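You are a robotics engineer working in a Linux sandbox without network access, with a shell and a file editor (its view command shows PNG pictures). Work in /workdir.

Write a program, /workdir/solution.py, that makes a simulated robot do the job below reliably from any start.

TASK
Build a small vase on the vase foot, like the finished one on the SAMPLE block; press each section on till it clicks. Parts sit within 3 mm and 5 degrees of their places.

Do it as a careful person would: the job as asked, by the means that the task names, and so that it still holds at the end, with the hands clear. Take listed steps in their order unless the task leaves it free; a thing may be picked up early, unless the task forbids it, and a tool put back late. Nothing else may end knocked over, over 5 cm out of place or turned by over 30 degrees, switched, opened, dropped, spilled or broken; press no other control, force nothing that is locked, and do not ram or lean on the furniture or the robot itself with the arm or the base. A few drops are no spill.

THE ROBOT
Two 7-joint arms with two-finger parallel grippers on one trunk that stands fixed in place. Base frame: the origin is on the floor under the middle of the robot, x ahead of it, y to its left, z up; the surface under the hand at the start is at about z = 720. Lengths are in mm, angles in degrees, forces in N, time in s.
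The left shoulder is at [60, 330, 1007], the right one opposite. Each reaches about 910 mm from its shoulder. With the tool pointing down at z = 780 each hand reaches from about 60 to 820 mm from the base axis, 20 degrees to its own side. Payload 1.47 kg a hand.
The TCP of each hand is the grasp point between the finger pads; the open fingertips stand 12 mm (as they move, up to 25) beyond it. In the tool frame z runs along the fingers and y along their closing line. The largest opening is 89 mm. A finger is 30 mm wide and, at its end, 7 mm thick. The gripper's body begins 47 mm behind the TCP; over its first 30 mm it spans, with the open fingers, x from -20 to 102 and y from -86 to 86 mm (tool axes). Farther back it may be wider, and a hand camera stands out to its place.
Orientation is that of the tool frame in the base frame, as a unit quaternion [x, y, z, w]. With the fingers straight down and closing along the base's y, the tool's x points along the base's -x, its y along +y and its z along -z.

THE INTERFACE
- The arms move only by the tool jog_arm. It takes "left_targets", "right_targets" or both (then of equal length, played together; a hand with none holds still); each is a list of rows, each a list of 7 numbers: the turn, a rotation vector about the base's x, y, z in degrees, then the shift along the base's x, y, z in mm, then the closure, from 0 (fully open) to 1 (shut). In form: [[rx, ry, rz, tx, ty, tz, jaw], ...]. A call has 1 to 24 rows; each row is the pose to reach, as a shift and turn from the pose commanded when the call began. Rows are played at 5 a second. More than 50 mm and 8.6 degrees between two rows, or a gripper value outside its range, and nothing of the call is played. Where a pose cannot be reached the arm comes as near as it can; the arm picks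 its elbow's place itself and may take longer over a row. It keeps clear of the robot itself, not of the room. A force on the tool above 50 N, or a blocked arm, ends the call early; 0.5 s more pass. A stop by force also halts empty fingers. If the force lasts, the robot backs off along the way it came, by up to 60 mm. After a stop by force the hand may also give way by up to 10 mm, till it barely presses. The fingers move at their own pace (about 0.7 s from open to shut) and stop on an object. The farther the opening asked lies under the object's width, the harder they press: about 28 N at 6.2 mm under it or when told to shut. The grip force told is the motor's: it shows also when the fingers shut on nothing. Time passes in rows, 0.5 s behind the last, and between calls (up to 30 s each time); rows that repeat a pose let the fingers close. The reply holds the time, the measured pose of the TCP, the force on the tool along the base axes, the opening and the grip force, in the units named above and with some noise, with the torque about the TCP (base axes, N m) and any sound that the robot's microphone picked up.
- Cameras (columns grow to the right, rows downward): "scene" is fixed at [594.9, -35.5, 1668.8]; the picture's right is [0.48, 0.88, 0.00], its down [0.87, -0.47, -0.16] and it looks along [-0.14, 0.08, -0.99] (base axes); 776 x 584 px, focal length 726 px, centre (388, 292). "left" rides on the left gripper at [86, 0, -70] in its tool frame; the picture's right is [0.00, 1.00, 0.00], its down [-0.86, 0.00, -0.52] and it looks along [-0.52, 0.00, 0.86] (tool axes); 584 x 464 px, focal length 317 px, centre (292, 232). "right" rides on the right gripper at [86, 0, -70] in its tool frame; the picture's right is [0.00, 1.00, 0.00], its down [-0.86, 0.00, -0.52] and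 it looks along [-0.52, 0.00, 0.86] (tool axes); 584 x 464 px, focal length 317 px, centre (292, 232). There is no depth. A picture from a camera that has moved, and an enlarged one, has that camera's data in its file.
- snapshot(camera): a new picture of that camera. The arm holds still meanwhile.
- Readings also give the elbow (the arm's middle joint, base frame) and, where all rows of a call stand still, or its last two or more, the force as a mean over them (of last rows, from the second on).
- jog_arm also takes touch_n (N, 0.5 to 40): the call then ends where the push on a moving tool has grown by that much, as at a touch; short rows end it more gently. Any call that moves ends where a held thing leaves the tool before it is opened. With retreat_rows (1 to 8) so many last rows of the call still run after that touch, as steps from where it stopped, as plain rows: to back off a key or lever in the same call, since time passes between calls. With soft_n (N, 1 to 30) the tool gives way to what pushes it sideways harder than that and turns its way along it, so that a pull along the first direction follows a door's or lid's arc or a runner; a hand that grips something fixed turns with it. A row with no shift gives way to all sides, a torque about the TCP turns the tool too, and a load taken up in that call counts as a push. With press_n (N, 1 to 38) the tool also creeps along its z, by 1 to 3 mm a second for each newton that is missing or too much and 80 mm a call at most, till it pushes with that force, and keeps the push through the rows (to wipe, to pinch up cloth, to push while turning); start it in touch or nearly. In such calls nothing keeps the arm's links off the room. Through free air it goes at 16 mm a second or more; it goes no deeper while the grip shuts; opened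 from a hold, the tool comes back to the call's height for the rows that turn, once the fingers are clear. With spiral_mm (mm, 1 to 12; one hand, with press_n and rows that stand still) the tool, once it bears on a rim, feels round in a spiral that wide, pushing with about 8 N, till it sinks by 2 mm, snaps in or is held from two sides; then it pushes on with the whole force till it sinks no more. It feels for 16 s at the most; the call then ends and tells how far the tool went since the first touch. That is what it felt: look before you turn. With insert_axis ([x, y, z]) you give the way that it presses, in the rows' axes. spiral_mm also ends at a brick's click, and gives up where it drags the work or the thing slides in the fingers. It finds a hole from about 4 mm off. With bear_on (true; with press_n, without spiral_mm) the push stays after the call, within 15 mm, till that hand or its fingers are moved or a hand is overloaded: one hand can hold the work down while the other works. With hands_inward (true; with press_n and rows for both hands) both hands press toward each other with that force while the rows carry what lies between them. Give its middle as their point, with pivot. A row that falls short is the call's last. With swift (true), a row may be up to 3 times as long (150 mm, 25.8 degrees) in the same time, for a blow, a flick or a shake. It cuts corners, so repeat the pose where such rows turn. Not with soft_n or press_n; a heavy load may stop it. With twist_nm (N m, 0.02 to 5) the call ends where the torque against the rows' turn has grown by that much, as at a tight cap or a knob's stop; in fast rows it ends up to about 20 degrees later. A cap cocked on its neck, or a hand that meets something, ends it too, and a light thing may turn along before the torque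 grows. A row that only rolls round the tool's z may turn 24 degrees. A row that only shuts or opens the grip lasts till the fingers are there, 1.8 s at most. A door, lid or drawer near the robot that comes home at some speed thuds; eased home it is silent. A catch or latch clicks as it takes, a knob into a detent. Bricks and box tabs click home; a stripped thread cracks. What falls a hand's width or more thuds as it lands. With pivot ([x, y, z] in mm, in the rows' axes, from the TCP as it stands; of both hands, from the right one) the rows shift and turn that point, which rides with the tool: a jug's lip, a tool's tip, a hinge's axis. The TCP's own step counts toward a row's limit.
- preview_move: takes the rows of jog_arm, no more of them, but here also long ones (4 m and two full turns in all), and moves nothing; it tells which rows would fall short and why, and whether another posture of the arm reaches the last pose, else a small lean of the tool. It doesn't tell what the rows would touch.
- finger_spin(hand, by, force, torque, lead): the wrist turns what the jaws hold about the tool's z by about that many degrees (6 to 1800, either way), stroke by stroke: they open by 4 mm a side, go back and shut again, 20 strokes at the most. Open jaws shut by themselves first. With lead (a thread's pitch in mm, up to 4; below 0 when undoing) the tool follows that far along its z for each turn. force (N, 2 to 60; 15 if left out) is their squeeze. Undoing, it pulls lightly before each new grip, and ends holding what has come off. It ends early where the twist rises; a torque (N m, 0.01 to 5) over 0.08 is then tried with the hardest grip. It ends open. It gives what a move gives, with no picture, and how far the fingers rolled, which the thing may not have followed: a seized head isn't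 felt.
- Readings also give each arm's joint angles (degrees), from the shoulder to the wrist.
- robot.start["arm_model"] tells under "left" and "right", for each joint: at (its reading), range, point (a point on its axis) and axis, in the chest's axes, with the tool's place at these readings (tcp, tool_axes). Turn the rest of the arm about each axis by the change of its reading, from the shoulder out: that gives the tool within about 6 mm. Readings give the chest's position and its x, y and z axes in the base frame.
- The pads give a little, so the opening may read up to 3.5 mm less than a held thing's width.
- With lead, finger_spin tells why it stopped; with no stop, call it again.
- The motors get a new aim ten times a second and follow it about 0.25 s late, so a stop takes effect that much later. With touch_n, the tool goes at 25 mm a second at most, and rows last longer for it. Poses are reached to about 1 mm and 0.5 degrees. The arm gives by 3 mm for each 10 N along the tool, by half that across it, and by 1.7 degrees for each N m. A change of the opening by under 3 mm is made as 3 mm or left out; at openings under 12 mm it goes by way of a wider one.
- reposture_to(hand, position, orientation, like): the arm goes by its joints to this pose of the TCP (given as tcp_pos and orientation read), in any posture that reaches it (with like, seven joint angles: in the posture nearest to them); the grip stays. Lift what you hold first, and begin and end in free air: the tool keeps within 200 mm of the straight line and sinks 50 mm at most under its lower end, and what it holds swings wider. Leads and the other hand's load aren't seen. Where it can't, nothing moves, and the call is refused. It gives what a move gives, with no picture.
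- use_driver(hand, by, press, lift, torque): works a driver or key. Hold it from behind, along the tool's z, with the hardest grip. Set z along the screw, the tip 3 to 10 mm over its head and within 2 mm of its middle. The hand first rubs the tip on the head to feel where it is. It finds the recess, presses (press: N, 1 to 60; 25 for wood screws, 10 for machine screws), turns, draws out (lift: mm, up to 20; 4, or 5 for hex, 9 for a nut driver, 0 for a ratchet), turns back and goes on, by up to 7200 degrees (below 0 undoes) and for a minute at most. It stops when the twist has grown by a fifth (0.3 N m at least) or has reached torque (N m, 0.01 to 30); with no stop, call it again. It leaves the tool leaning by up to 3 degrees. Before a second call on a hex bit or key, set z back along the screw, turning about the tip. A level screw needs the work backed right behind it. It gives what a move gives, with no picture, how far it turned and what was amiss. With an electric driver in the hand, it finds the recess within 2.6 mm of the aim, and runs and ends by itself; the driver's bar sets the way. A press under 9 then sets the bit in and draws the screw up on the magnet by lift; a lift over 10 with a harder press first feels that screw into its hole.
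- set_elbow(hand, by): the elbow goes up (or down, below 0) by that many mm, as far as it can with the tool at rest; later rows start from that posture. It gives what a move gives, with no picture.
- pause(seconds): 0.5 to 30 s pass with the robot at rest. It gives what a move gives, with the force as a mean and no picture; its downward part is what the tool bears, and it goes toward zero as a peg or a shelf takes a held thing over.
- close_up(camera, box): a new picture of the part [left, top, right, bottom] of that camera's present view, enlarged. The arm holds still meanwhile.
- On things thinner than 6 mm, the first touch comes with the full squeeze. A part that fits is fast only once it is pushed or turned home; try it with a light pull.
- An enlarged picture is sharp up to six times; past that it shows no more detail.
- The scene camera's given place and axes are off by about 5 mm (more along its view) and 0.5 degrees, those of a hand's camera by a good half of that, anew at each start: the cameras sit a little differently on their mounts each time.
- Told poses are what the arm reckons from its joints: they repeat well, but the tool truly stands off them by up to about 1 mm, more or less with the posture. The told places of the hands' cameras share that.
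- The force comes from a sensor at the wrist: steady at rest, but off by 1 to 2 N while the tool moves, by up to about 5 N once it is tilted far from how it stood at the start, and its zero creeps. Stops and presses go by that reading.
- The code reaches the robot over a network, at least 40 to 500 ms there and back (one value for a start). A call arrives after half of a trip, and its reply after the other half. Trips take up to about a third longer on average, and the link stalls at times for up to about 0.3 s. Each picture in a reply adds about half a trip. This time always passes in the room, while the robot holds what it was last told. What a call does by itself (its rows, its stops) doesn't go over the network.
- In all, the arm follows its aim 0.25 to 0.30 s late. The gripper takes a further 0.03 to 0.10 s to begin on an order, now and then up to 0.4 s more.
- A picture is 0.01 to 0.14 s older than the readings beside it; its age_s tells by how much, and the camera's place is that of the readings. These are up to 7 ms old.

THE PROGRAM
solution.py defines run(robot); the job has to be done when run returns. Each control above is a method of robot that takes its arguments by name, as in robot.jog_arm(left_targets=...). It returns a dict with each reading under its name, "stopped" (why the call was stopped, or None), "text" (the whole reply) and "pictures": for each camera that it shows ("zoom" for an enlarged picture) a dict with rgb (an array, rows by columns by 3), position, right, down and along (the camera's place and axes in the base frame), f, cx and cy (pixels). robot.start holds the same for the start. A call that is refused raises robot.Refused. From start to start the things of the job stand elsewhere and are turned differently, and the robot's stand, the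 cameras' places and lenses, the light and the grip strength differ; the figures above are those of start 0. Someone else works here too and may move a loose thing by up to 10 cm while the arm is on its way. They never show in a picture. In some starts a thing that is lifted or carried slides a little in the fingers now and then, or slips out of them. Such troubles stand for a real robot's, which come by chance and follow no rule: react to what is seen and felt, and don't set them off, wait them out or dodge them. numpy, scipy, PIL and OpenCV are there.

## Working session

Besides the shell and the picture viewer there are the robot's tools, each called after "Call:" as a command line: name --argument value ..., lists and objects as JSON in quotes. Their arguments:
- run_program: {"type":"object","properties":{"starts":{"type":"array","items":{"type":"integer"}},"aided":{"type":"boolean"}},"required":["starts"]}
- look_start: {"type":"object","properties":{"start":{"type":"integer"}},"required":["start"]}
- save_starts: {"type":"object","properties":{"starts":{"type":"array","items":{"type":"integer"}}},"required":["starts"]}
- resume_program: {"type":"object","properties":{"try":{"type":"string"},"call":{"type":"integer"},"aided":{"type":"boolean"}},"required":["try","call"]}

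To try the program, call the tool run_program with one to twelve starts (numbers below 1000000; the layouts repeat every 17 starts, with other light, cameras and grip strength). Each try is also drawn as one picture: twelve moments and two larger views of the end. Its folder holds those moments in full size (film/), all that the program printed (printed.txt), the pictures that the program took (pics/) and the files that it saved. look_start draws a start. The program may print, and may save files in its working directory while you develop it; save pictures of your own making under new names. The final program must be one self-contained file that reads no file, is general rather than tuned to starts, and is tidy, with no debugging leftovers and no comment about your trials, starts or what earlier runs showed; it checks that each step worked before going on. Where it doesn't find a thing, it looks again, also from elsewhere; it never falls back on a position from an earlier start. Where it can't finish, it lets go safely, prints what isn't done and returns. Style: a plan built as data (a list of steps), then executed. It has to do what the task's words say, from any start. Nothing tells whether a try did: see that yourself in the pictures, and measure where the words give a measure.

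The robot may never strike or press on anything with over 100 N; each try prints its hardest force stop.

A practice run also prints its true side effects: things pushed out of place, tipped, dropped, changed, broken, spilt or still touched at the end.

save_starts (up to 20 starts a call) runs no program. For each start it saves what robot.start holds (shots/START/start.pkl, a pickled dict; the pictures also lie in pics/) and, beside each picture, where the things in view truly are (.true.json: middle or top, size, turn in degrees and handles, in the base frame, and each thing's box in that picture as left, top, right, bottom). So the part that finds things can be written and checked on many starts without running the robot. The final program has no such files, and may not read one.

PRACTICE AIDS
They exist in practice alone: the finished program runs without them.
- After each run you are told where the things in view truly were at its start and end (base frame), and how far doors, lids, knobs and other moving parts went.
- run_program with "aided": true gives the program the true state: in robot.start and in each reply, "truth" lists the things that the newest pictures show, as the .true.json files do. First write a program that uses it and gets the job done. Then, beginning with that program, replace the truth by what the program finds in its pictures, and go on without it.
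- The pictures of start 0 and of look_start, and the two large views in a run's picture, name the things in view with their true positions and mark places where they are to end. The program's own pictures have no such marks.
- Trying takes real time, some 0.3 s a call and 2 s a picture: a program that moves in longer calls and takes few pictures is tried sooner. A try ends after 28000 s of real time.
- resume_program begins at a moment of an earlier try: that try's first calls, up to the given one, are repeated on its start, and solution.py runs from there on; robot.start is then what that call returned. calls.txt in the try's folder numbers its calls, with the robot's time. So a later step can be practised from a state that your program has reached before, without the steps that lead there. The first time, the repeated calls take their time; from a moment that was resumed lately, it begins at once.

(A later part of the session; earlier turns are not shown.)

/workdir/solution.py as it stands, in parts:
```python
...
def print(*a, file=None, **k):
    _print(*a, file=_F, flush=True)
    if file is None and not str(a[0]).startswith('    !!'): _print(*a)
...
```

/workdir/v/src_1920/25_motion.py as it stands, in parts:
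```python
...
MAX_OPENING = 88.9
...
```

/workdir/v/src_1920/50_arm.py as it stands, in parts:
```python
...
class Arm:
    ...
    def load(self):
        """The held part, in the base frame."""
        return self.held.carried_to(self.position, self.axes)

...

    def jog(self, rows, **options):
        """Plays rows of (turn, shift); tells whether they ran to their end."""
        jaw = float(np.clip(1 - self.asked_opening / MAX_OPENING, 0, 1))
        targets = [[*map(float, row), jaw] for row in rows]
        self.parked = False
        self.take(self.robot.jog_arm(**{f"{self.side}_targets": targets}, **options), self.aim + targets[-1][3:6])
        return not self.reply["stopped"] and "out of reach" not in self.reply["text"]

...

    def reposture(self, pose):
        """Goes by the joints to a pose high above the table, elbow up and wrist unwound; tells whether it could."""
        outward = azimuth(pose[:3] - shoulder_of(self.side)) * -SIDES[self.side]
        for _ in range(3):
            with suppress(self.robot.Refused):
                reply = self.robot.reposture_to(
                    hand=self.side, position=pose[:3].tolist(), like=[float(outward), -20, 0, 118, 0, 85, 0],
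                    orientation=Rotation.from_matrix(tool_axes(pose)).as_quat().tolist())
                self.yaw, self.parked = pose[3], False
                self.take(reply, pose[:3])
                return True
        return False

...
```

```bash
cd /workdir && cp v/final_c.py solution.py; grep -E 'press|entered|!!|choose' runs/044_start157/log.txt | cut -c1-170 | head -120; python3 - <<'E'
# runs of consecutive jog calls and their durations in the unlogged try
L=[l.split() for l in open('runs/043_start157/calls.txt')]
t0=0;out=[]
for l in L:
    t=float(l[1]); out.append(f"{l[0]}:{l[3][0]}{t-t0:.1f}"); t0=t
print(' '.join(out))
E
```

```text
[14s c14] choose 4.65 ('right', ([492.02, -58.07, 770.62, -42.57,  20.  ])) 2.15 None
[68s c45] choose 3.25 ('right', ([494.03, -58.7 , 770.62, -42.75,  20.  ])) 0.75 None
[108s c62] entered 6.84 [ 0.07  0.03 -9.34] [-0.1  0.   1.8] True None
[108s c62] ===== press home the lower belly cup 0
[108s c62]   press [0. 0. 0.] [-0.1  0.   1.8] None 48.8
[109s c63]   press [ 0.1  0.1 -0.1] [-1.8 -0.6  4.9] None 48.8
[111s c64]   press [ 0.3  0.3 -0.2] [-2.2 -1.6  8.6] None 48.8
[112s c65]   press [ 0.5  0.3 -0.3] [-3.5 -1.1 11.9] None 48.8
[114s c66]   press [ 1.   0.4 -0.6] [-4.4 -1.5 13.8] None 48.8
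[115s c67]   press [ 1.   0.4 -0.7] [-3.7 -1.1 15.5] None 48.8
[117s c68]   press [ 1.   0.5 -0.8] [-2.8 -1.2 17.1] None 48.8
[118s c69]   press [ 1.   0.4 -0.9] [-1.5 -0.4 18.6] None 48.8
    !! c70 jog_arm snap None
[120s c70]   press [ 0.3  0.1 -1.5] [-3.6 -2.  21.2] snap 48.8
[130s c84] choose 2.4 ('right', ([681.62,  89.66, 771.64,  34.02,  20.  ])) -0.1 None
[166s c101] entered 6.47 [ 0.38  0.12 -8.97] [ 0.2 -0.2  1.4] True None
[166s c101] ===== press home the belly ring 0
[166s c101]   press [0. 0. 0.] [ 0.2 -0.2  1.4] None 46.2
[167s c102]   press [ 0.1  0.1 -0.1] [-1.3 -0.8  4.6] None 46.6
[169s c103]   press [ 0.1  0.2 -0.1] [-1.9 -1.4  8.2] None 46.6
[170s c104]   press [ 0.3  0.2 -0.2] [-3.2 -1.4 11.2] None 46.6
[172s c105]   press [ 0.5  0.5 -0.1] [-4.5 -2.1 13.2] None 46.6
[173s c106]   press [ 0.5  0.6 -0.2] [-4.3 -2.  14.7] None 46.6
[175s c107]   press [ 0.9  0.7 -0.4] [-5.2 -2.  17.5] None 46.6
    !! c108 jog_arm snap None
[176s c108]   press [ 0.4  0.4 -1.4] [-6.5 -2.9 19.4] snap 46.6
[187s c121] choose 3.27 ('right', ([ 479.86, -200.49,  773.35,   91.95,   20.  ])) 0.77 None
    !! c130 jog_arm None stopped in row 5 (right hand): the held thing left the tool; the commanded pose is now the measured one
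[220s c143] choose 4.27 ('right', ([ 483.75, -206.11,  773.35,  -58.51,   20.  ])) 1.77 None
[285s c161] entered 6.01 [ 0.21  0.05 -8.51] [-0.2 -0.3  1.4] True None
[285s c161] ===== press home the shoulder ring 0
[285s c161]   press [0. 0. 0.] [-0.2 -0.3  1.4] None 28.9
[286s c162]   press [ 0.1  0.  -0.2] [-1.2 -0.7  4.2] None 28.9
[288s c163]   press [ 0.1  0.1 -0.3] [-1.3 -1.7  8.5] None 28.9
[289s c164]   press [ 0.3 -0.1 -0.5] [-1.9 -1.2 11.2] None 28.9
[291s c165]   press [ 0.9  0.3 -0.5] [-3.7 -2.7 13.6] None 28.9
[292s c166]   press [ 0.7  0.2 -0.6] [-3.  -1.9 15.4] None 28.9
[294s c167]   press [ 0.7  0.3 -0.8] [-2.2 -2.  16.6] None 28.9
[295s c168]   press [ 1.   0.5 -1.2] [-2.4 -1.8 18.4] None 28.9
    !! c169 jog_arm snap None
[296s c169]   press [ 0.4 -0.3 -1.9] [-2.  -2.2 19.9] snap 28.9
[307s c181] choose 2.61 ('right', ([559.96,  11.99, 783.  , -25.72,  28.  ])) 0.11 None
[341s c198] entered 5.48 [ 0.37 -0.06 -7.98] [ 0.  -0.1  1.7] True None
[341s c198] ===== press home the neck cone 0
[341s c198]   press [0. 0. 0.] [ 0.  -0.1  1.7] None 14.8
[342s c199]   press [ 0.2  0.1 -0.1] [-1.1 -0.5  4.5] None 14.8
[344s c200]   press [ 0.   0.3 -0.2] [-1.2 -1.2  8.2] None 14.8
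[345s c201]   press [ 0.2  0.2 -0.3] [-1.8 -0.5 10.8] None 14.8
[347s c202]   press [ 1.2  0.8 -1.1] [-2.9 -0.8 14.2] None 14.8
[348s c203]   press [ 1.   0.6 -1.2] [-2.7 -0.5 15.1] None 14.8
    !! c204 jog_arm snap None
[350s c204]   press [ 0.   0.3 -1.6] [-3.  -1.3 17.7] snap 14.8
[360s c215] choose 4.42 ('right', ([ 464.5 , -334.7 ,  767.94,  -60.8 ,   28.  ])) 1.92 None
[392s c233] entered -1.11 [-0.12  0.09 -1.4 ] [0.1 0.1 0.2] True None
[396s c234] entered 4.69 [ 0.28  0.29 -7.2 ] [ 0.3 -0.3  1.5] True None
[396s c234] ===== press home the neck collar 0
[396s c234]   press [0. 0. 0.] [ 0.3 -0.3  1.5] None 13.7
[398s c235]   press [ 0.2  0.1 -0.1] [-0.2 -0.9  4.1] None 13.7
[399s c236]   press [ 0.3  0.  -0.2] [-0.4 -1.1  7.6] None 13.7
[400s c237]   press [ 0.5  0.1 -0.3] [-0.8 -1.3 10.5] None 13.7
[402s c238]   press [ 0.7  0.1 -0.1] [-0.8 -1.6 14. ] None 13.7
[403s c239]   press [ 0.9  0.2 -0.2] [-1.4 -1.6 16.2] None 13.7
[405s c240]   press [ 0.8  0.4 -0.3] [-0.6 -2.1 17.7] None 13.7
    !! c241 jog_arm snap None
[406s c241]   press [ 0.5  0.3 -1.5] [-1.6 -2.2 18.5] snap 13.7
[417s c251] choose 3.79 ('right', ([637.34, -73.17, 768.13, -36.11,  28.  ])) 1.29 None
[451s c268] entered 5.25 [ 0.32 -0.05 -7.76] [0.  0.4 1.1] True None
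[451s c268] ===== press home the neck bead 0
[451s c268]   press [0. 0. 0.] [0.  0.4 1.1] None 12.9
[452s c269]   press [ 0.   0.1 -0.1] [ 0.3 -0.1  4.5] None 12.9
[454s c270]   press [ 0.5  0.4 -0.2] [-0.5 -0.4  7.2] None 12.9
[455s c271]   press [ 0.9  0.3 -0.6] [-1.3 -0.2  9.7] None 12.9
[457s c272]   press [ 0.7  0.4 -0.7] [-1.  -0.8 13.2] None 12.9
[458s c273]   press [ 0.7  0.3 -0.8] [-1.  -0.1 15.1] None 12.9
    !! c274 jog_arm snap None
[460s c274]   press [-0.1  0.4 -1.7] [-0.4 -0.1 15.6] snap 12.9
[470s c283] choose 5.28 ('left', ([ 517.86, -150.99,  747.12, -162.13,    0.  ])) 2.78 None
[513s c303] choose 3.78 ('left', ([ 517.76, -151.05,  747.12, -162.09,    0.  ])) 1.28 None
[557s c321] entered 6.87 [ 0.4  -0.17 -9.4 ] [0.1 0.4 1.5] True None
[557s c321] ===== press home the throat tube 0
[557s c321]   press [0. 0. 0.] [0.1 0.4 1.5] None 15.2
[558s c322]   press [ 0.2 -0.1 -0.1] [-0.7  0.9  4.4] None 15.2
[560s c323]   press [ 0.4 -0.4 -0.3] [-1.1  1.4  8.1] None 15.2
[561s c324]   press [ 0.2 -0.1 -0.5] [-1.   0.8 10.6] None 15.2
[563s c325]   press [ 0.7 -0.9 -0.9] [-1.5  1.  14.5] None 15.2
    !! c326 jog_arm snap None
[564s c326]   press [ 0.1 -0.4 -2. ] [-1.3  0.9 15.3] snap 15.2
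[576s c334] choose 3.28 ('right', ([ 583.72, -191.4 ,  753.96,  -45.52,   28.  ])) 0.78 None
[606s c351] entered 5.67 [ 0.33  0.31 -8.16] [ 0.3 -0.6  1.4] True None
[606s c352] ===== press home the fluted mouth 0
[624s c363]   press [0. 0. 0.] [-0.1 -0.5  0.9] None 40.7
[626s c364]   press [ 0.4  0.  -0.1] [-0.9 -0.5  5. ] None 40.7
[627s c365]   press [ 0.1  0.2 -0.2] [-0.6 -0.6  7.7] None 40.7
[629s c366]   press [ 0.3  0.2 -0.3] [-1.3 -0.7 11. ] None 40.7
[630s c367]   press [ 0.4  0.1 -0.4] [-1.6 -0.7 13.2] None 40.7
[632s c368]   press [ 0.6  0.3 -0.4] [-1.8 -0.8 15. ] None 40.7
    !! c369 jog_arm snap None
[633s c369]   press [ 0.5 -0.1 -1.2] [-2.1 -1.  17.4] snap 40.7
1:j3.8 2:r3.8 3:j3.2 4:r3.7 5:s0.2 6:c1.0 7:c0.2 8:c0.2 9:c0.2 10:c0.2 11:c0.2 12:c0.2 13:c0.2 14:c0.3 15:j11.4 16:r3.8 17:j2.8 18:c0.1 19:j4.1 20:c0.1 21:j2.2 22:c0.1 23:j3.4 24:c0.1 25:j4.7 26:c0.2 27:j3.3 28:c0.1 29:j2.2 30:c0.1 31:j5.9 32:j1.1 33:c0.1 34:j3.6 35:r4.5 36:s0.1 37:c1.1 38:c0.5 39:c0.2 40:c0.2 41:c0.2 42:c0.2 43:c0.2 44:c0.2 45:c0.2 46:r11.8 47:j3.3 48:c0.1 49:j1.6 50:c0.1 51:j1.7 52:j1.8 53:j1.5 54:j1.7 55:j3.8 56:c0.1 57:c1.0 58:j1.8 59:c0.1 60:c1.1 61:j1.6 62:j4.3 63:j1.5 64:j1.5 65:j1.4 66:j1.5 67:j1.4 68:j1.5 69:j1.4 70:j1.5 71:j2.2 72:j1.5 73:j1.8 74:j2.9 75:r3.0 76:s0.1 77:c1.0 78:c0.5 79:c0.2 80:c0.2 81:c0.2 82:c0.2 83:c0.2 84:c0.2 85:r10.7 86:j2.8 87:c0.1 88:j1.7 89:c0.2 90:j3.1 91:r3.0 92:s0.1 93:c0.9 94:c0.6 95:c0.2 96:c0.2 97:c0.2 98:c0.2 99:c0.2 100:c0.2 101:r23.2 102:j2.6 103:c0.2 104:j1.5 105:c0.1 106:j1.7 107:j1.8 108:j1.5 109:j1.6 110:j2.5 111:c0.2 112:c0.9 113:j1.8 114:c0.1 115:c1.0 116:j1.7 117:j4.4 118:j1.5 119:j1.4 120:j1.5 121:j1.4 122:j1.5 123:j1.4 124:j1.5 125:j1.4 126:j1.5 127:j2.2 128:j1.5 129:j1.8 130:j2.7 131:r3.3 132:s0.1 133:c0.9 134:c0.5 135:c0.2 136:c0.2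 137:c0.2 138:c0.2 139:c0.2 140:r8.3 141:j3.5 142:c0.1 143:j1.6 144:c0.1 145:j1.6 146:j1.8 147:j1.0 148:j1.7 149:j4.4 150:c0.1 151:c0.9 152:j1.8 153:c0.1 154:c0.8 155:j2.5 156:j4.4 157:j1.4 158:j1.5 159:j1.4 160:j1.5 161:j1.4 162:j1.5 163:j1.4 164:j1.5 165:j2.2 166:j1.5 167:j1.8 168:j2.8 169:r3.3 170:s0.1 171:c0.8 172:c0.6 173:c0.2 174:c0.2 175:c0.2 176:c0.2 177:r6.9 178:j2.9 179:c0.1 180:j1.5 181:c0.1 182:j1.5 183:j1.9 184:j1.4 185:j1.7 186:j2.8 187:c0.1 188:c0.8 189:j1.8 190:c0.1 191:c0.8 192:j1.7 193:j4.3 194:j1.4 195:j1.5 196:j1.4 197:j1.5 198:j1.4 199:j1.5 200:j1.4 201:j2.1 202:j1.4 203:j1.9 204:j2.7 205:r2.3 206:s0.1 207:c0.8 208:c0.6 209:c0.2 210:c0.2 211:c0.2 212:r5.6 213:j3.0 214:c0.1 215:j1.6 216:c0.1 217:j1.5 218:j1.9 219:j1.4 220:j1.7 221:j5.3 222:j2.1 223:s1.3 224:c0.2 225:c0.6 226:j1.7 227:c0.2 228:c0.6 229:j1.7 230:j3.8 231:j1.4 232:j1.5 233:j1.4 234:j1.5 235:j1.4 236:j1.5 237:j1.4 238:j2.1 239:j1.4 240:j1.9 241:j2.5 242:r3.1 243:s0.1 244:c0.8 245:c0.5 246:c0.2 247:c0.2 248:r5.9 249:j3.1 250:c0.1 251:j2.3 252:c0.1 253:j1.5 254:j1.9 255:j1.4 256:j1.7 257:j2.7 258:c0.1 259:c0.6 260:j1.8 261:c0.1 262:c0.6 263:j1.7 264:j4.1 265:j1.5 266:j1.4 267:j1.5 268:j1.4 269:j1.5 270:j1.4 271:j2.1 272:j1.4 273:j1.9 274:j2.6 275:r2.2 276:s0.2 277:c0.7 278:c0.6 279:c0.2 280:j11.1 281:r3.0 282:j2.6 283:c0.1 284:j2.7 285:c0.1 286:j2.7 287:c0.1 288:j4.0 289:c0.1 290:j3.7 291:s2.0 292:c0.1 293:j3.4 294:r3.2 295:s0.1 296:c0.7 297:c0.6 298:c0.2 299:r11.9 300:j4.5 301:c0.1 302:j1.6 303:c0.1 304:j1.5 305:j2.9 306:j1.4 307:j1.7 308:j5.3 309:j0.9 310:s1.4 311:c0.1 312:c0.6 313:j2.2 314:c0.1 315:c0.6 316:j1.7 317:j4.1 318:j1.5 319:j1.4 320:j1.5 321:j1.4 322:j1.5 323:j1.8 324:j1.5 325:j1.8 326:j3.8 327:r2.8 328:s0.1 329:c0.8 330:c0.6 331:r4.0 332:j2.9 333:c0.1 334:j2.3 335:c0.1 336:j1.5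 337:j2.8 338:j1.7 339:j1.6 340:j3.8 341:c0.1 342:c0.6 343:j1.8 344:c0.1 345:c0.5 346:j1.8 347:j4.1 348:c0.2 349:j1.9 350:j1.8 351:j3.6 352:c0.1 353:j2.0 354:c0.1 355:j1.6 356:c0.1 357:j1.7 358:j1.1 359:j3.9 360:j1.5 361:j1.4 362:j1.5 363:j1.4 364:j1.5 365:j1.4 366:j1.9 367:j1.8 368:j4.2 369:r3.3
```

```bash
cd /workdir && cat > solution.py <<'E'
def run(robot):
    print(robot.start.get("stopped"), robot.start.get("heard"))
    print(robot.start["text"][:900])
E
python3 - <<'E'
L=[l.split() for l in open('/workdir/runs/044_start157/calls.txt')]
t0=0;out=[]
for l in L:
    t=float(l[1]); out.append(f"{l[0]}:{l[3][0]}{t-t0:.1f}"); t0=t
print(' '.join(out[118:160])); print(' '.join(out[280:]))
E
```

```text
119:c0.2 120:c0.2 121:c0.2 122:r7.6 123:j4.3 124:c0.1 125:j1.6 126:c0.1 127:j1.7 128:j1.8 129:j1.5 130:j1.3 131:j1.7 132:j1.4 133:j1.9 134:j3.2 135:r2.6 136:s0.1 137:c0.8 138:c0.5 139:c0.2 140:c0.2 141:c0.2 142:c0.2 143:c0.2 144:r33.6 145:j3.3 146:c0.1 147:j2.3 148:c0.1 149:j1.7 150:j1.8 151:j1.5 152:j1.6 153:j5.4 154:j0.8 155:c0.2 156:c0.9 157:j1.7 158:c0.1 159:c0.8 160:j1.7
281:c0.7 282:c0.6 283:c0.2 284:j11.5 285:r2.8 286:j2.7 287:c0.1 288:j2.7 289:c0.1 290:j2.9 291:c0.2 292:j3.9 293:s1.3 294:c0.1 295:j3.7 296:s2.2 297:c0.2 298:j3.4 299:r3.2 300:s0.1 301:c0.7 302:c0.6 303:c0.2 304:r11.7 305:j4.3 306:c0.1 307:j1.6 308:c0.1 309:j1.6 310:j2.9 311:j1.6 312:j1.7 313:j5.3 314:s1.2 315:c0.1 316:c0.7 317:j2.3 318:c0.1 319:c0.5 320:j1.8 321:j4.6 322:j1.4 323:j1.5 324:j1.4 325:j1.5 326:j1.4 327:j1.9 328:j1.4 329:j1.9 330:j3.6 331:r2.7 332:s0.1 333:c0.7 334:c0.6 335:r4.0 336:j2.8 337:c0.2 338:j1.4 339:c0.1 340:j1.5 341:j2.9 342:j1.4 343:j1.7 344:j3.8 345:c0.1 346:c0.6 347:j1.8 348:c0.1 349:c0.6 350:j1.9 351:j4.1 352:c0.1 353:j2.0 354:j1.9 355:j3.5 356:c0.2 357:j2.0 358:c0.1 359:j1.8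 360:c0.1 361:j1.8 362:j1.0 363:j4.0 364:j1.5 365:j1.4 366:j1.5 367:j1.4 368:j1.5 369:j1.4 370:j1.8 371:j1.9 372:j4.2 373:r3.3
```

Call:
resume_program --try "043_start157" --call 147

```text
start 157: the program ran to its end; ended at 254 s after 0 calls; force stops 1, the hardest at 50 N; side effects: bud shoulder is still touched; picture: runs/045_start157/film.png
truly, at the start (base frame, mm): vase foot middle [757.0, -33.0, 737.0], turned 9.0 degrees; lower belly cup middle [492.0, -58.0, 736.0], turned -94.0 degrees; belly ring middle [678.0, 86.0, 736.0], turned -113.0 degrees; shoulder ring middle [482.0, -200.0, 736.0], turned 47.0 degrees; neck cone middle [561.0, 9.0, 740.0], turned 38.0 degrees; neck collar middle [467.0, -333.0, 733.0], turned -33.0 degrees; neck bead middle [638.0, -74.0, 733.0], turned -166.0 degrees; throat tube middle [542.0, -144.0, 730.0], turned 96.0 degrees; fluted mouth middle [586.0, -193.0, 734.0], turned -58.0 degrees; small sample vase middle [714.0, -191.0, 857.0], turned -135.0 degrees; sample block middle [714.0, -191.0, 734.0], turned -135.0 degrees
truly, at the end (base frame, mm): vase foot middle [756.0, -33.0, 737.0], turned 7.0 degrees; lower belly cup middle [756.0, -33.0, 762.0], turned -30.0 degrees; belly ring middle [756.0, -33.0, 785.0], turned -80.0 degrees; shoulder ring middle [482.0, -200.0, 736.0], turned 47.0 degrees; neck cone middle [561.0, 9.0, 740.0], turned 38.0 degrees; neck bead middle [638.0, -74.0, 733.0], turned -166.0 degrees; throat tube middle [542.0, -144.0, 730.0], turned 96.0 degrees; fluted mouth middle [586.0, -193.0, 734.0], turned -58.0 degrees; sample block middle [714.0, -191.0, 734.0], turned -135.0 degrees; small sample vase middle [714.0, -191.0, 857.0], turned -135.0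 degrees; hammer middle [693.0, -382.0, 736.0], turned -127.0 degrees; spanner middle [863.0, -155.0, 725.0], turned -130.0 degrees; marker pen middle [792.0, -467.0, 729.0], turned -120.0 degrees
stopped in row 1 (right hand): the force on the tool passed its limit at 50 N (the readings are from after the stop); the commanded pose is now the measured one None
time_s: 254.0
left_tcp_pos: [119.9, 640.0, 1100.0]
left_orientation: [0.772, 0.635, 0.001, 0.001]
left_wrist_force: [0.1, 0.4, -0.5]
left_mean force: [-0.01, 0.23, -0.47]
left_torque: [-0.07, 0.0, -0.02]
left_gripper_width: 88.8
left_finger_force: 0.1
left_joint angles: [-76.0, -31.0, -2.3, 123.6, -1.0, 87.4, 0.9]
left_elbow: [32.0, 228.0, 1284.9]
right_tcp_pos: [482.1, -198.2, 773.3]
right_orientation: [0.687, 0.706, 0.12, -0.124]
right_wrist_force: [0.1, 0.7, 0.0]
right_mean force: [-1.15, -0.66, 2.34]
right_torque: [-0.09, 0.01, 0.01]
right_gripper_width: 29.6
right_finger_force: 0.1
right_joint angles: [15.5, 15.1, -3.6, 135.5, 40.7, 32.5, -114.9]
right_elbow: [183.0, -299.2, 1276.1]
right joints allow a turn about the tool's z of: [300.0, -60.0]
chest position: [-0.0, -0.1, 1006.9]
chest axes: [[1.0, 0.0, 0.0], [0.0, 1.0, 0.0], [0.0, 0.0, 1.0]]
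stops so far: 1, the hardest at 50 N
s
```

```bash
cd /workdir && cat > solution.py <<'E'
def run(robot):
    s = robot.start
    print(s["right_tcp_pos"], s["right_wrist_force"], s["right_gripper_width"])
    for w in (44, 40.5, 37, 33.5, 30, 26.5, 0):
        r = robot.jog_arm(right_targets=[[0, 0, 0, 0, 0, 0, 1 - w / 89]] * 3)
        print(w, r["right_tcp_pos"], r["right_wrist_force"], r["right_gripper_width"], r["right_finger_force"], r["stopped"])
E
grep -v '^\s*log(' src/60_grips.py | sed -n 1,130p; grep -n -A6 'def finger_tip' src/*.py
```

```text
# ---------------------------------------------------------------------------
# Grips, and the choice among them
# ---------------------------------------------------------------------------

SPIGOT, STEM, GIRTH, ENDS = "spigot", "stem", "girth", "ends"
SPARE_OPENING, SHUT_OPENING = 11.0, 3.0
SHOVE_LENGTH, SHOVE_COST = 36.0, 20.0


def direction_of(part):
    """The azimuth that the top of a lying part points to; 0 for one that stands on either end."""
    return 0.0 if abs(part.axis[2]) > 0.98 else azimuth(part.axis)


def mounting_style(shape):
    return GIRTH if shape is MOUTH else SPIGOT


def grip_styles(part):
    """The styles of grip that suit a part as it lies."""
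    if part.lean > 140:
        return [STEM if part.shape is MOUTH else GIRTH]
    by_spigot = part.shape is not MOUTH and (part.lean < 3 or 60 < part.lean < 108)
    return [GIRTH] + [SPIGOT] * by_spigot + [ENDS] * (abs(part.lean - 90) < 13)


def grip_width(shape, style):
    return {SPIGOT: 2 * shape.spigot, STEM: 2 * shape.outer[1, 0], GIRTH: 2 * shape.radius, ENDS: shape.height}[style]


def grip_poses(part, style, yaws, tilts):
    """The hand's poses for a style of grip."""
    poses = np.column_stack([np.zeros((len(yaws), 3)), yaws, tilts])
    axes, shape = tool_axes(poses), part.shape
    tip = finger_tip(grip_width(shape, style))
    if style == SPIGOT:
        up = part.axis @ axes
        slant = np.degrees(np.arctan2(up[:, 0], -up[:, 2]))
        inset = np.interp(slant, [5, 10, 20, 30, 45, 80], [PAD_HALF_WIDTH, 9, 5, 3, 0, -9])
        overhang = np.sqrt(shape.outer[-4, 0] ** 2 - shape.spigot ** 2) * np.tan(np.radians(max(slant[0] - 90, 0)))
        point = part.at(shape.seat + (0.6 if is_upright(part) else 0.9 + overhang))
        in_tool = [-PAD_HALF_WIDTH, 0, tip] + inset[:, None] * np.cross(up, [0, 1, 0])
    else:
        widest = shape.outer[shape.outer[:, 0].argmax(), 1]
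        point = part.at({STEM: 2.5, GIRTH: widest, ENDS: shape.height / 2}[style])
        floor = point[2] - 6.5 if style == STEM else part.skin()[:, 2].min() + 1.8
        room = max(point[2] - floor, 6.5)
        point[2] = floor + room
        sine, cosine = np.abs(np.sin(np.radians(tilts))) + 1e-6, np.cos(np.radians(tilts))
        aside = np.clip((8 * cosine + PAD_HALF_WIDTH * sine - room) / sine, 0, 11)
        depth = np.minimum((room - (PAD_HALF_WIDTH - aside) * sine) / cosine, 15)
        in_tool = np.column_stack([-np.sign(tilts) * aside, 0 * depth, tip - depth])
    return shifted(poses, point - np.einsum("nij,nj->ni", axes, in_tool))


def holding_tilt(held):
    """The lean of the fingers at which a held part stands upright."""
    return np.degrees(np.arctan2(held.axis[0], -held.axis[2]))


def holding_poses(held, place, yaws):
    """The hand's poses that hold a part upright with its base at a place."""
    poses = np.column_stack([np.zeros((len(yaws), 3)), yaws, np.full(len(yaws), holding_tilt(held))])
    return shifted(poses, place - tool_axes(poses) @ held.base)


def load_spheres(held):
    """Rows of (x, y, z, radius) that enclose a held part."""
    skin = held.skin().reshape(len(held.shape.outer), -1, 3)[[0, -4, -1]].reshape(-1, 3)
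    return np.column_stack([skin[::2], np.ones(len(skin[::2]))])


def release_opening(held, width):
    """How far to open when setting a part down: unless it is held by its top, it must be free to tip over."""
    return max(width, 2 * held.shape.radius * (held.shape is MOUTH)) + SPARE_OPENING


def yaws_about(side, place):
    return azimuth(place - shoulder_of(side)) + np.arange(-165.0, 181, 15)


def cheapest(options):
    """Of (cost, choice) pairs, the one that costs least."""
    return min(options, key=lambda option: option[0], default=(np.inf, None))


@dataclass
class Grip:
    """A way to take a part as it was seen."""
    side: str
    style: str
    part: Part
    pose: np.ndarray
    skew: float    # by how much the closing fingers turn a lying part

    @property
    def width(self):
        return grip_width(self.part.shape, self.style)

    @property
    def span(self):
        """The opening at which the fingers meet the part."""
        across = (self.part.skin() - self.pose[:3]) @ tool_axes(self.pose)[:, 1]
        return self.width if self.style in (SPIGOT, STEM) else 2 * np.abs(across).max()

    @property
    def opening(self):
        return min(self.span + SPARE_OPENING, MAX_OPENING)

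    @property
    def held(self):
        return self.part.moved(0, UP * self.skew).seen_from(self.pose[:3], tool_axes(self.pose))

    def pose_for(self, part):
        """The pose for the same grip on the part as it is seen now."""
        yaw = self.pose[3] + wrap(direction_of(part) - direction_of(self.part))
        return grip_poses(part, self.style, np.array([yaw]), self.pose[4:])[0]


def possible_grips(side, part, style, obstacles, skews=(0,)):
    """The grips of a style that this hand can reach, the best one for each lean of the fingers: (cost, grip)."""
    outward = azimuth(part.middle - shoulder_of(side))
    tilts = [-30, -12, 0, 12, 24, 36, 48, 56]
    if abs(part.axis[2]) > 0.98:
        fans = {0: yaws_about(side, part.middle)}
        tilts = [0, 12, 20, 28, 36, 44] + [-30, -12, 56] * (style != SPIGOT)
    elif style == SPIGOT:
        fans = {0: outward + wrap(direction_of(part) + np.zeros(1) - outward)}
        tilts = {max(90 - part.lean - more, 0) for more in (0, 20, 40)}
    else:
src/25_motion.py:43:def finger_tip(opening):
src/25_motion.py-44-    """How far the fingertips stand beyond the TCP; the linkage swings them out as they close."""
src/25_motion.py-45-    return np.sqrt(55.0 ** 2 - (opening / 2 - 9.0) ** 2) - 29.74
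src/25_motion.py-46-
src/25_motion.py-47-
src/25_motion.py-48-def posture(side, poses):
src/25_motion.py-49-    """The elbow-up posture at each pose: (strain, points along the links).
```

Call:
resume_program --try "043_start157" --call 146

```text
start 157: the program ran to its end; ended at 263 s after 7 calls; force stops 0; side effects: bud shoulder is still touched; picture: runs/046_start157/film.png
truly, at the start (base frame, mm): vase foot middle [757.0, -33.0, 737.0], turned 9.0 degrees; lower belly cup middle [492.0, -58.0, 736.0], turned -94.0 degrees; belly ring middle [678.0, 86.0, 736.0], turned -113.0 degrees; shoulder ring middle [482.0, -200.0, 736.0], turned 47.0 degrees; neck cone middle [561.0, 9.0, 740.0], turned 38.0 degrees; neck collar middle [467.0, -333.0, 733.0], turned -33.0 degrees; neck bead middle [638.0, -74.0, 733.0], turned -166.0 degrees; throat tube middle [542.0, -144.0, 730.0], turned 96.0 degrees; fluted mouth middle [586.0, -193.0, 734.0], turned -58.0 degrees; small sample vase middle [714.0, -191.0, 857.0], turned -135.0 degrees; sample block middle [714.0, -191.0, 734.0], turned -135.0 degrees
truly, at the end (base frame, mm): vase foot middle [756.0, -33.0, 737.0], turned 7.0 degrees; lower belly cup middle [756.0, -33.0, 762.0], turned -30.0 degrees; belly ring middle [756.0, -33.0, 785.0], turned -80.0 degrees; shoulder ring middle [482.0, -199.0, 736.0], turned 47.0 degrees; neck cone middle [561.0, 9.0, 740.0], turned 38.0 degrees; neck bead middle [638.0, -74.0, 733.0], turned -166.0 degrees; throat tube middle [542.0, -144.0, 730.0], turned 96.0 degrees; fluted mouth middle [586.0, -193.0, 734.0], turned -58.0 degrees; sample block middle [714.0, -191.0, 734.0], turned -135.0 degrees; small sample vase middle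 [714.0, -191.0, 857.0], turned -135.0 degrees; hammer middle [693.0, -382.0, 736.0], turned -127.0 degrees; spanner middle [863.0, -155.0, 725.0], turned -130.0 degrees; marker pen middle [792.0, -467.0, 729.0], turned -120.0 degrees
[482.2, -198.3, 773.2] [0.2, 0.0, -0.3] 40.3
44 [482.2, -198.3, 773.2] [0.1, 0.0, -0.5] 43.7 0.1 None
40.5 [482.2, -198.3, 773.2] [0.2, 0.1, -0.2] 40.3 0.1 None
37 [482.2, -198.3, 773.2] [0.0, 0.2, -0.6] 36.3 0.2 None
33.5 [482.2, -198.3, 773.2] [0.2, 0.1, -0.7] 33.7 0.0 None
30 [482.2, -198.3, 773.2] [0.1, 0.2, -0.6] 29.6 0.0 None
26.5 [482.1, -198.4, 773.2] [0.0, 0.0, -0.5] 28.9 17.8 None
0 [482.4, -197.4, 773.3] [-0.1, -0.2, -0.5] 28.5 27.6 None
```

```bash
cd /workdir && cat > solution.py <<'E'
import numpy as np
def run(robot):
    def show(tag, r):
        print(tag, r["time_s"], r["right_tcp_pos"], r["right_wrist_force"], r["right_gripper_width"], r["right_finger_force"], r["stopped"])
    row = lambda w: [0, 0, 0, 0, 0, 0, 1 - w / 89]
    show("start", robot.start)
    show("ramp", robot.jog_arm(right_targets=[row(w) for w in (37, 33.5, 30, 26.5, 0, 0, 0)]))
    for k in range(5):
        show("open", robot.jog_arm(right_targets=[row(41)] * 3))
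        show("fast", robot.jog_arm(right_targets=[row(0)] * 3))
E
grep -n 'set_opening(0\|asked_opening == 0\|asked_opening = 0' src/*.py
```

```text
src/70_skills.py:296:            arm.set_opening(0)
src/70_skills.py:323:        if arm.asked_opening == 0:
```

Call:
resume_program --try "043_start157" --call 146

```text
start 157: the program ran to its end; ended at 271 s after 11 calls; force stops 0; side effects: bud shoulder is still touched; picture: runs/047_start157/film.png
truly, at the start (base frame, mm): vase foot middle [757.0, -33.0, 737.0], turned 9.0 degrees; lower belly cup middle [492.0, -58.0, 736.0], turned -94.0 degrees; belly ring middle [678.0, 86.0, 736.0], turned -113.0 degrees; shoulder ring middle [482.0, -200.0, 736.0], turned 47.0 degrees; neck cone middle [561.0, 9.0, 740.0], turned 38.0 degrees; neck collar middle [467.0, -333.0, 733.0], turned -33.0 degrees; neck bead middle [638.0, -74.0, 733.0], turned -166.0 degrees; throat tube middle [542.0, -144.0, 730.0], turned 96.0 degrees; fluted mouth middle [586.0, -193.0, 734.0], turned -58.0 degrees; small sample vase middle [714.0, -191.0, 857.0], turned -135.0 degrees; sample block middle [714.0, -191.0, 734.0], turned -135.0 degrees
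truly, at the end (base frame, mm): vase foot middle [756.0, -33.0, 737.0], turned 7.0 degrees; lower belly cup middle [756.0, -33.0, 762.0], turned -30.0 degrees; belly ring middle [756.0, -33.0, 785.0], turned -80.0 degrees; shoulder ring middle [482.0, -200.0, 736.0], turned 47.0 degrees; neck cone middle [561.0, 9.0, 740.0], turned 38.0 degrees; neck bead middle [638.0, -74.0, 733.0], turned -166.0 degrees; throat tube middle [542.0, -144.0, 730.0], turned 96.0 degrees; fluted mouth middle [586.0, -193.0, 734.0], turned -58.0 degrees; sample block middle [714.0, -191.0, 734.0], turned -135.0 degrees; small sample vase middle [714.0, -191.0, 857.0], turned -135.0 degrees; hammer middle [693.0, -382.0, 736.0], turned -127.0 degrees; spanner middle [863.0, -155.0, 725.0], turned -130.0 degrees; marker pen middle [792.0, -467.0, 729.0], turned -120.0 degrees
start 253.0 [482.2, -198.3, 773.2] [0.2, 0.0, -0.3] 40.3 0.0 None
ramp 255.3 [482.2, -198.4, 773.2] [-0.1, 0.2, -0.6] 28.9 26.3 None
open 256.7 [482.2, -198.4, 773.2] [0.1, 0.0, -0.4] 40.7 0.1 None
fast 259.0 [482.4, -197.5, 773.4] [-0.3, -0.2, 0.3] 28.9 27.9 None
open 260.4 [482.4, -197.3, 773.4] [0.1, 0.3, -0.2] 40.7 0.1 None
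fast 262.1 [482.3, -197.4, 773.4] [-0.2, 0.0, -0.3] 28.5 27.8 None
open 263.5 [482.3, -197.4, 773.4] [0.0, 0.0, -0.3] 40.7 0.1 None
fast 265.0 [482.3, -197.4, 773.5] [-0.4, 0.0, -0.2] 28.5 27.8 None
open 266.4 [482.3, -197.4, 773.5] [-0.2, 0.1, -0.3] 40.7 0.1 None
fast 267.9 [482.3, -197.4, 773.5] [-0.1, 0.2, -0.2] 28.5 27.8 None
open 269.3 [482.3, -197.4, 773.5] [-0.2, 0.3, -0.3] 40.7 0.0 None
fast 271.0 [482.3, -197.5, 773.5] [-0.3, 0.0, -0.4] 28.5 27.5 None
```

```bash
cd /workdir && python3 - <<'E'
import re
p='src/50_arm.py'; s=open(p).read()
s=s.replace('''    def jog(self, rows, **options):
        """Plays rows of (turn, shift); tells whether they ran to their end."""
        jaw = float(np.clip(1 - self.asked_opening / MAX_OPENING, 0, 1))
        targets = [[*map(float, row), jaw] for row in rows]
''','''    def jog(self, rows, openings=(), **options):
        """Plays rows of (turn, shift), the first ones with openings of their own; tells whether they ran to the end."""
        openings = np.r_[openings, [self.asked_opening] * (len(rows) - len(openings))]
        targets = np.column_stack([rows, np.clip(1 - openings / MAX_OPENING, 0, 1)]).tolist()
''')
s=s.replace('''    def reposture(self, pose):''','''    def shut_on(self, width):
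        """Closes the fingers slowly on a thing of that width, then squeezes it; tells whether nothing stopped them."""
        self.asked_opening = 0
        return self.jog([[0] * 6] * 7, np.linspace(self.opening, width - 3, 5)[1:])

    def reposture(self, pose):''')
open(p,'w').write(s)
E
sed -n 280,305p src/70_skills.py
python3 - <<'E'
import json,glob
from PIL import Image, ImageDraw
fs=sorted(glob.glob('/workdir/runs/042_start145/pics/*_scene.png')); print([f[-13:-10] for f in fs])
L=[l.split() for l in open('/workdir/runs/042_start145/calls.txt')]
print([(l[0],l[1]) for l in L if l[3]=='snapshot'])
E
```

```text
            x, _, z = tool_axes(pose)[2]
            lowest = pose[2] + z * finger_tip(grip.width) - abs(x) * PAD_HALF_WIDTH
            top = max(other.column()[3] for other in [part, *self.bench.neighbours(part)])
            return shifted(pose, UP * (top - lowest + gap))

        part = self.approach(arm, grip.part, pose_over)
        pose = shifted(grip.pose_for(part), UP * max(grip.part.middle[2] - part.middle[2], 0) * is_resting(grip.part))
        arm.asked_opening, arm.low = grip.opening, True
        self.go(arm, pose_over(part, 4.0), 8.0)
        for _ in range(2):
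            arm.move(pose, 2.5, touch_n=5)
            if abs(arm.position[2] - pose[2]) < 0.5:
                break
        log("down", arm.position - pose[:3], arm.force, arm.reply["stopped"])
        arrived = np.linalg.norm(arm.position - pose[:3]) < 2.5
        if arrived:
            arm.set_opening(0)
            log("grip", arm.opening, grip.width, arm.position - pose[:3], arm.force, arm.reading("finger_force"))
        if not arrived or not grip.width - (3.2 if grip.style == SPIGOT else 6) < arm.opening < grip.span + 1.5:
            self.bench.snags.append(pose)
            self.bench.doubts.append(part)
            raise Trouble(f"the fingers did not {'close on' if arrived else 'get down to'} the {shape.name}")
        held = part.moved(0, UP * grip.skew).seen_from(arm.position, arm.axes)
        arm.held, arm.grip_width, arm.taken_at = held.moved([0, -held.middle[1], 0]), arm.opening, arm.pose
        del self.bench.loose[shape]
        self.go(arm, shifted(arm.pose, UP * TRAVEL_HEIGHT), 15.0)
['000', '007', '047', '094', '111', '152', '191', '222', '263', '305', '328', '352', '374', '397', '419', '442', '466', '489', '527', '549', '580']
[('5', '16.7'), ('37', '76.1'), ('76', '146.0'), ('91', '173.4'), ('128', '256.5'), ('164', '317.6'), ('193', '372.3'), ('231', '440.9'), ('271', '509.2'), ('293', '548.4'), ('315', '616.6'), ('336', '675.3'), ('358', '747.8'), ('379', '817.9'), ('401', '889.4'), ('424', '963.4'), ('446', '1037.4'), ('483', '1128.7'), ('505', '1186.4'), ('536', '1240.0')]
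```

```bash
cd /workdir && python3 - <<'E'
import json,glob
import numpy as np
from PIL import Image, ImageDraw
ims=[]
for n in ['305','328','352','374','397','419','442','466','489','527']:
    f=f'runs/042_start145/pics/{n}_scene.png'; j=json.load(open(f.replace('.png','.json')))
    d=np.array([690,-20,730])-j['position']; u=j['cx']+j['f']*(d@j['right'])/(d@j['along']); v=j['cy']+j['f']*(d@j['down'])/(d@j['along'])
    im=Image.open(f).convert('RGB').crop((int(u-150),int(v-150),int(u+150),int(v+150))); ImageDraw.Draw(im).text((3,3),n,fill='red'); ims.append(im)
M=Image.new('RGB',(1500,600))
for k,im in enumerate(ims): M.paste(im,(k%5*300,k//5*300))
M.save('m145.jpg')
E
grep -v '^\s*log(' src/60_grips.py | sed -n 130,290p
```

```text
    else:
        turns = np.array([-90, 90] if style == ENDS else [0, 180])
        fans = {skew: outward + wrap(direction_of(part) + turns + skew - outward) for skew in skews}

    def best_in_fan(tilt, skew, yaws):
        poses = grip_poses(part, style, yaws, np.full(len(yaws), float(tilt)))
        spheres = hand_spheres(Grip(side, style, part, poses[0], skew).opening)
        costs = obstacles.cost_with_lift(side, poses, spheres, TRAVEL_HEIGHT)
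        costs += abs(tilt) / 15 + abs(skew) / 8 + np.abs(yaws - outward) / 200 + obstacles.snagged(poses)
        return costs.min(), Grip(side, style, part, poses[costs.argmin()], skew)

    best = [cheapest(best_in_fan(tilt, *fan) for fan in fans.items()) for tilt in tilts]
    return [option for option in best if np.isfinite(option[0])]


def release_leans(held, width):
    """For each rest that a load can be set down in, other than upside down: (cost, the hand's pose over the origin)."""
    shape, spheres, best = held.shape, hand_spheres(release_opening(held, width)), {}
    skin = held.skin()
    for tilt in np.arange(-36.0, 57, 2):
        up = tool_axes(np.array([0, 0, 0, 0, tilt]))[2]
        height, elevation = -(skin @ up).min(), 90 - angle_between(held.axis, up)
        rest = shape.settles_to(elevation)
        unsure = any(abs(shape.settles_to(min(elevation + error, 90))[0] - rest[0]) > 45 for error in (-6, 6))
        cost = abs(tilt) / 15 + abs(elevation - rest[0]) / 6 + 5 * unsure
        hand_height = (height + spheres[:, :3] @ up - spheres[:, 3]).min()
        if rest[0] > -89 and hand_height > -2 and cost < best.get(rest, [np.inf])[0]:
            best[rest] = cost, np.array([0, 0, TABLE_Z + height, 0, tilt])
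    return best


def possible_releases(side, held, width, spots, obstacles):
    """The ways for a hand to set its load down at one of the spots: (cost, pose, the part at rest)."""
    spheres = np.vstack([hand_spheres(release_opening(held, width)), load_spheres(held)])
    for rest, (cost, pose) in release_leans(held, width).items():
        for spot in spots:
            yaws = yaws_about(side, spot)
            poses = pose + np.outer(yaws, [0, 0, 0, 1, 0])
            poses[:, :2] = (spot - tool_axes(poses) @ held.middle)[:, :2]
            costs = cost + obstacles.cost_with_lift(side, poses, spheres, TRAVEL_HEIGHT)
            costs += np.abs(yaws - yaws.mean()) / 200
            for k in np.nonzero(np.isfinite(costs))[0]:
                yield costs[k], poses[k], resting(held.shape, spot, rest, azimuth(tool_axes(poses[k]) @ held.axis))


def best_yaw(side, held, width, place, obstacles):
    """(cost, yaw) for the hand that lowers a held part to a place."""
    yaws = yaws_about(side, place)
    costs = obstacles.cost_with_lift(side, holding_poses(held, place, yaws), hand_spheres(width + 8), 35)
    costs += np.abs(yaws - azimuth(place - shoulder_of(side))) / 200
    return costs.min(), yaws[costs.argmin()]


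@dataclass
class Shove:
    """A level stroke of the shut fingers, low over the table."""
    side: str
    start: np.ndarray
    end: np.ndarray


def possible_shoves(side, part, obstacles):
    """The strokes that push a part into the open, the best one for each direction: (cost, shove)."""
    yaws, tilts = (grid.ravel() for grid in np.meshgrid(yaws_about(side, part.middle), [0.0, 20, 40, 56]))
    poses = np.column_stack([-heading(yaws) * np.interp(tilts, [0, 56], [PAD_HALF_WIDTH, 4])[:, None], yaws, tilts])
    axes, spheres = tool_axes(poses), hand_spheres(SHUT_OPENING)
    poses = shifted(poses, [*part.middle[:2], TABLE_Z + 3] - axes @ [-PAD_HALF_WIDTH, 0, finger_tip(SHUT_OPENING)])
    centres = poses[:, None, :3] + np.einsum("nij,kj->nki", axes, spheres[:, :3])
    radius, top = part.column(4.0)[2:]
    low = (centres[..., 2] - spheres[:, 3] < top).any(0)
    offsets = (part.skin()[::2] - centres[:, low, None]).astype(np.float32)
    excess = np.sum(offsets ** 2, 3) - spheres[low, 3:] ** 2
    for way in heading(np.arange(0.0, 360, 15)):
        track = part.middle + way * np.linspace(0, SHOVE_LENGTH, 7)[:, None]
        room = obstacles.room(track)
        if room.min() < min(room[0] - 2, radius):
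            continue
        ahead = offsets @ way
        run_up = np.where(ahead ** 2 > excess, np.sqrt(np.abs(ahead ** 2 - excess)) - ahead, 0).max((1, 2))
        stroke = [shifted(poses, way * (length - run_up)[:, None]) for length in np.linspace(-6, SHOVE_LENGTH, 3)]
        costs = np.max([obstacles.cost_with_lift(side, stage, spheres, TRAVEL_HEIGHT) for stage in stroke], 0)
        costs += tilts / 30 + 3 * np.abs(axes[..., 0] @ way) + run_up / 15 + 4 * obstacles.snagged(stroke[0])
        cost = costs.min() + max(radius + 40 - room[-1], 0) / 4 + 10 * (obstacles.overhang[map_cells(track[-1])] > 0)
        yield SHOVE_COST + cost, Shove(side, stroke[0][costs.argmin()], stroke[-1][costs.argmin()])


class Handling:
    """Weighs the ways to handle one section, with the bench as it is now."""

    def __init__(self, bench, handicaps, obstacles):
        self.bench, self.handicaps, self.obstacles = bench, handicaps, obstacles
        self.onward_costs = {}

    def grips(self, part, styles, skews=(0,)):
        grips = [(cost + self.handicaps[side], grip) for side in SIDES for style in styles
                 for cost, grip in possible_grips(side, part, style, self.obstacles, skews)]
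        return sorted(grips, key=lambda option: option[0])

    def best_mount(self, part):
        """(cost, grip) for the best grip with which one hand can take a part and set it on the vase."""
        best, place = (np.inf, None), self.bench.stack.at(self.bench.stack.shape.seat)
        for cost, grip in self.grips(part, {mounting_style(part.shape)} & {*grip_styles(part)}):
            if cost < best[0] and abs(grip.held.axis[1]) < 0.05 and holding_tilt(grip.held) > -15:
                cost += best_yaw(grip.side, grip.held, grip.width, place, self.obstacles)[0]
                best = cheapest([best, (cost, grip)])
        return best

    def onward_cost(self, part):
        """What it will cost to mount a part that has been set down: at once, or after standing it up."""
        key = tuple(np.round([*part.middle, *part.axis * 10]))
        if key not in self.onward_costs:
            costs = [self.best_mount(part)[0], 40 + part.lean / 10]
            if costs[0] > 18 and not is_upright(part):
                costs += [cost + 10 + release_leans(grip.held, grip.width).get(part.shape.rests[0], [np.inf])[0]
                          for cost, grip in self.grips(part, [GIRTH]) if abs(grip.pose[4]) >= 30]
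            self.onward_costs[key] = min(costs)
        return self.onward_costs[key]

    def best_release(self, side, held, width, near, bound=np.inf):
        """(cost, pose) for setting a load down so that it is easiest to mount afterwards."""
        best, spots = (bound, None), self.bench.free_spots(self.obstacles, side, near)
        releases = sorted(possible_releases(side, held, width, spots, self.obstacles), key=lambda release: release[0])
        for cost, pose, part in releases[:60]:
            if cost < best[0]:
                best = cheapest([best, (cost + self.onward_cost(part), pose)])
        return best

    def best_move(self, part, bound=np.inf):
        """(cost, grip or shove) for the best way to put a part where, or how, it is easier to mount."""
        best = bound, None
        for cost, grip in self.grips(part, grip_styles(part), (0, -15, 15, -30, 30)):
            if cost + 1 < best[0]:
                more, pose = self.best_release(grip.side, grip.held, grip.width, part.middle, best[0] - cost)
                best = best if pose is None else (cost + more, grip)
        if best[0] > SHOVE_COST + 5 and self.obstacles.room(part.middle, 50) < part.column(25)[2]:
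            best = cheapest([best, *(shove for side in SIDES for shove in possible_shoves(side, part, self.obstacles))])
        return best


def best_press(bench, handicaps):
    """How two fingers can best bear on the vase's top: (side, opening, the top as seen from the tool, yaw).

    They bear most steadily when flat, with their ends or their sides.
    """
    head, options = head_of(bench.stack).shape, []
    opening = 2 * (head.outer[-1, 0] - 4.5)
    for side in SIDES:
        for tilt in (0, 12, 30, 50, 75, 90):
            contact = np.array([-PAD_HALF_WIDTH * (tilt > 0), 0, finger_tip(opening) - 17 * (tilt == 90)])
            top = Part(head, contact, tool_axes(np.array([0, 0, 0, 0, tilt]))[2])
            cost, yaw = best_yaw(side, top, opening, bench.stack.top + UP * 12, bench.obstacles())
            options.append((cost + 8 * (tilt % 90 > 0) + tilt / 90 + handicaps[side], (side, opening, top, yaw)))
    cost, press = cheapest(options)
    if not np.isfinite(cost):
        raise Trouble("no hand reaches the top of the vase")
    return press
```

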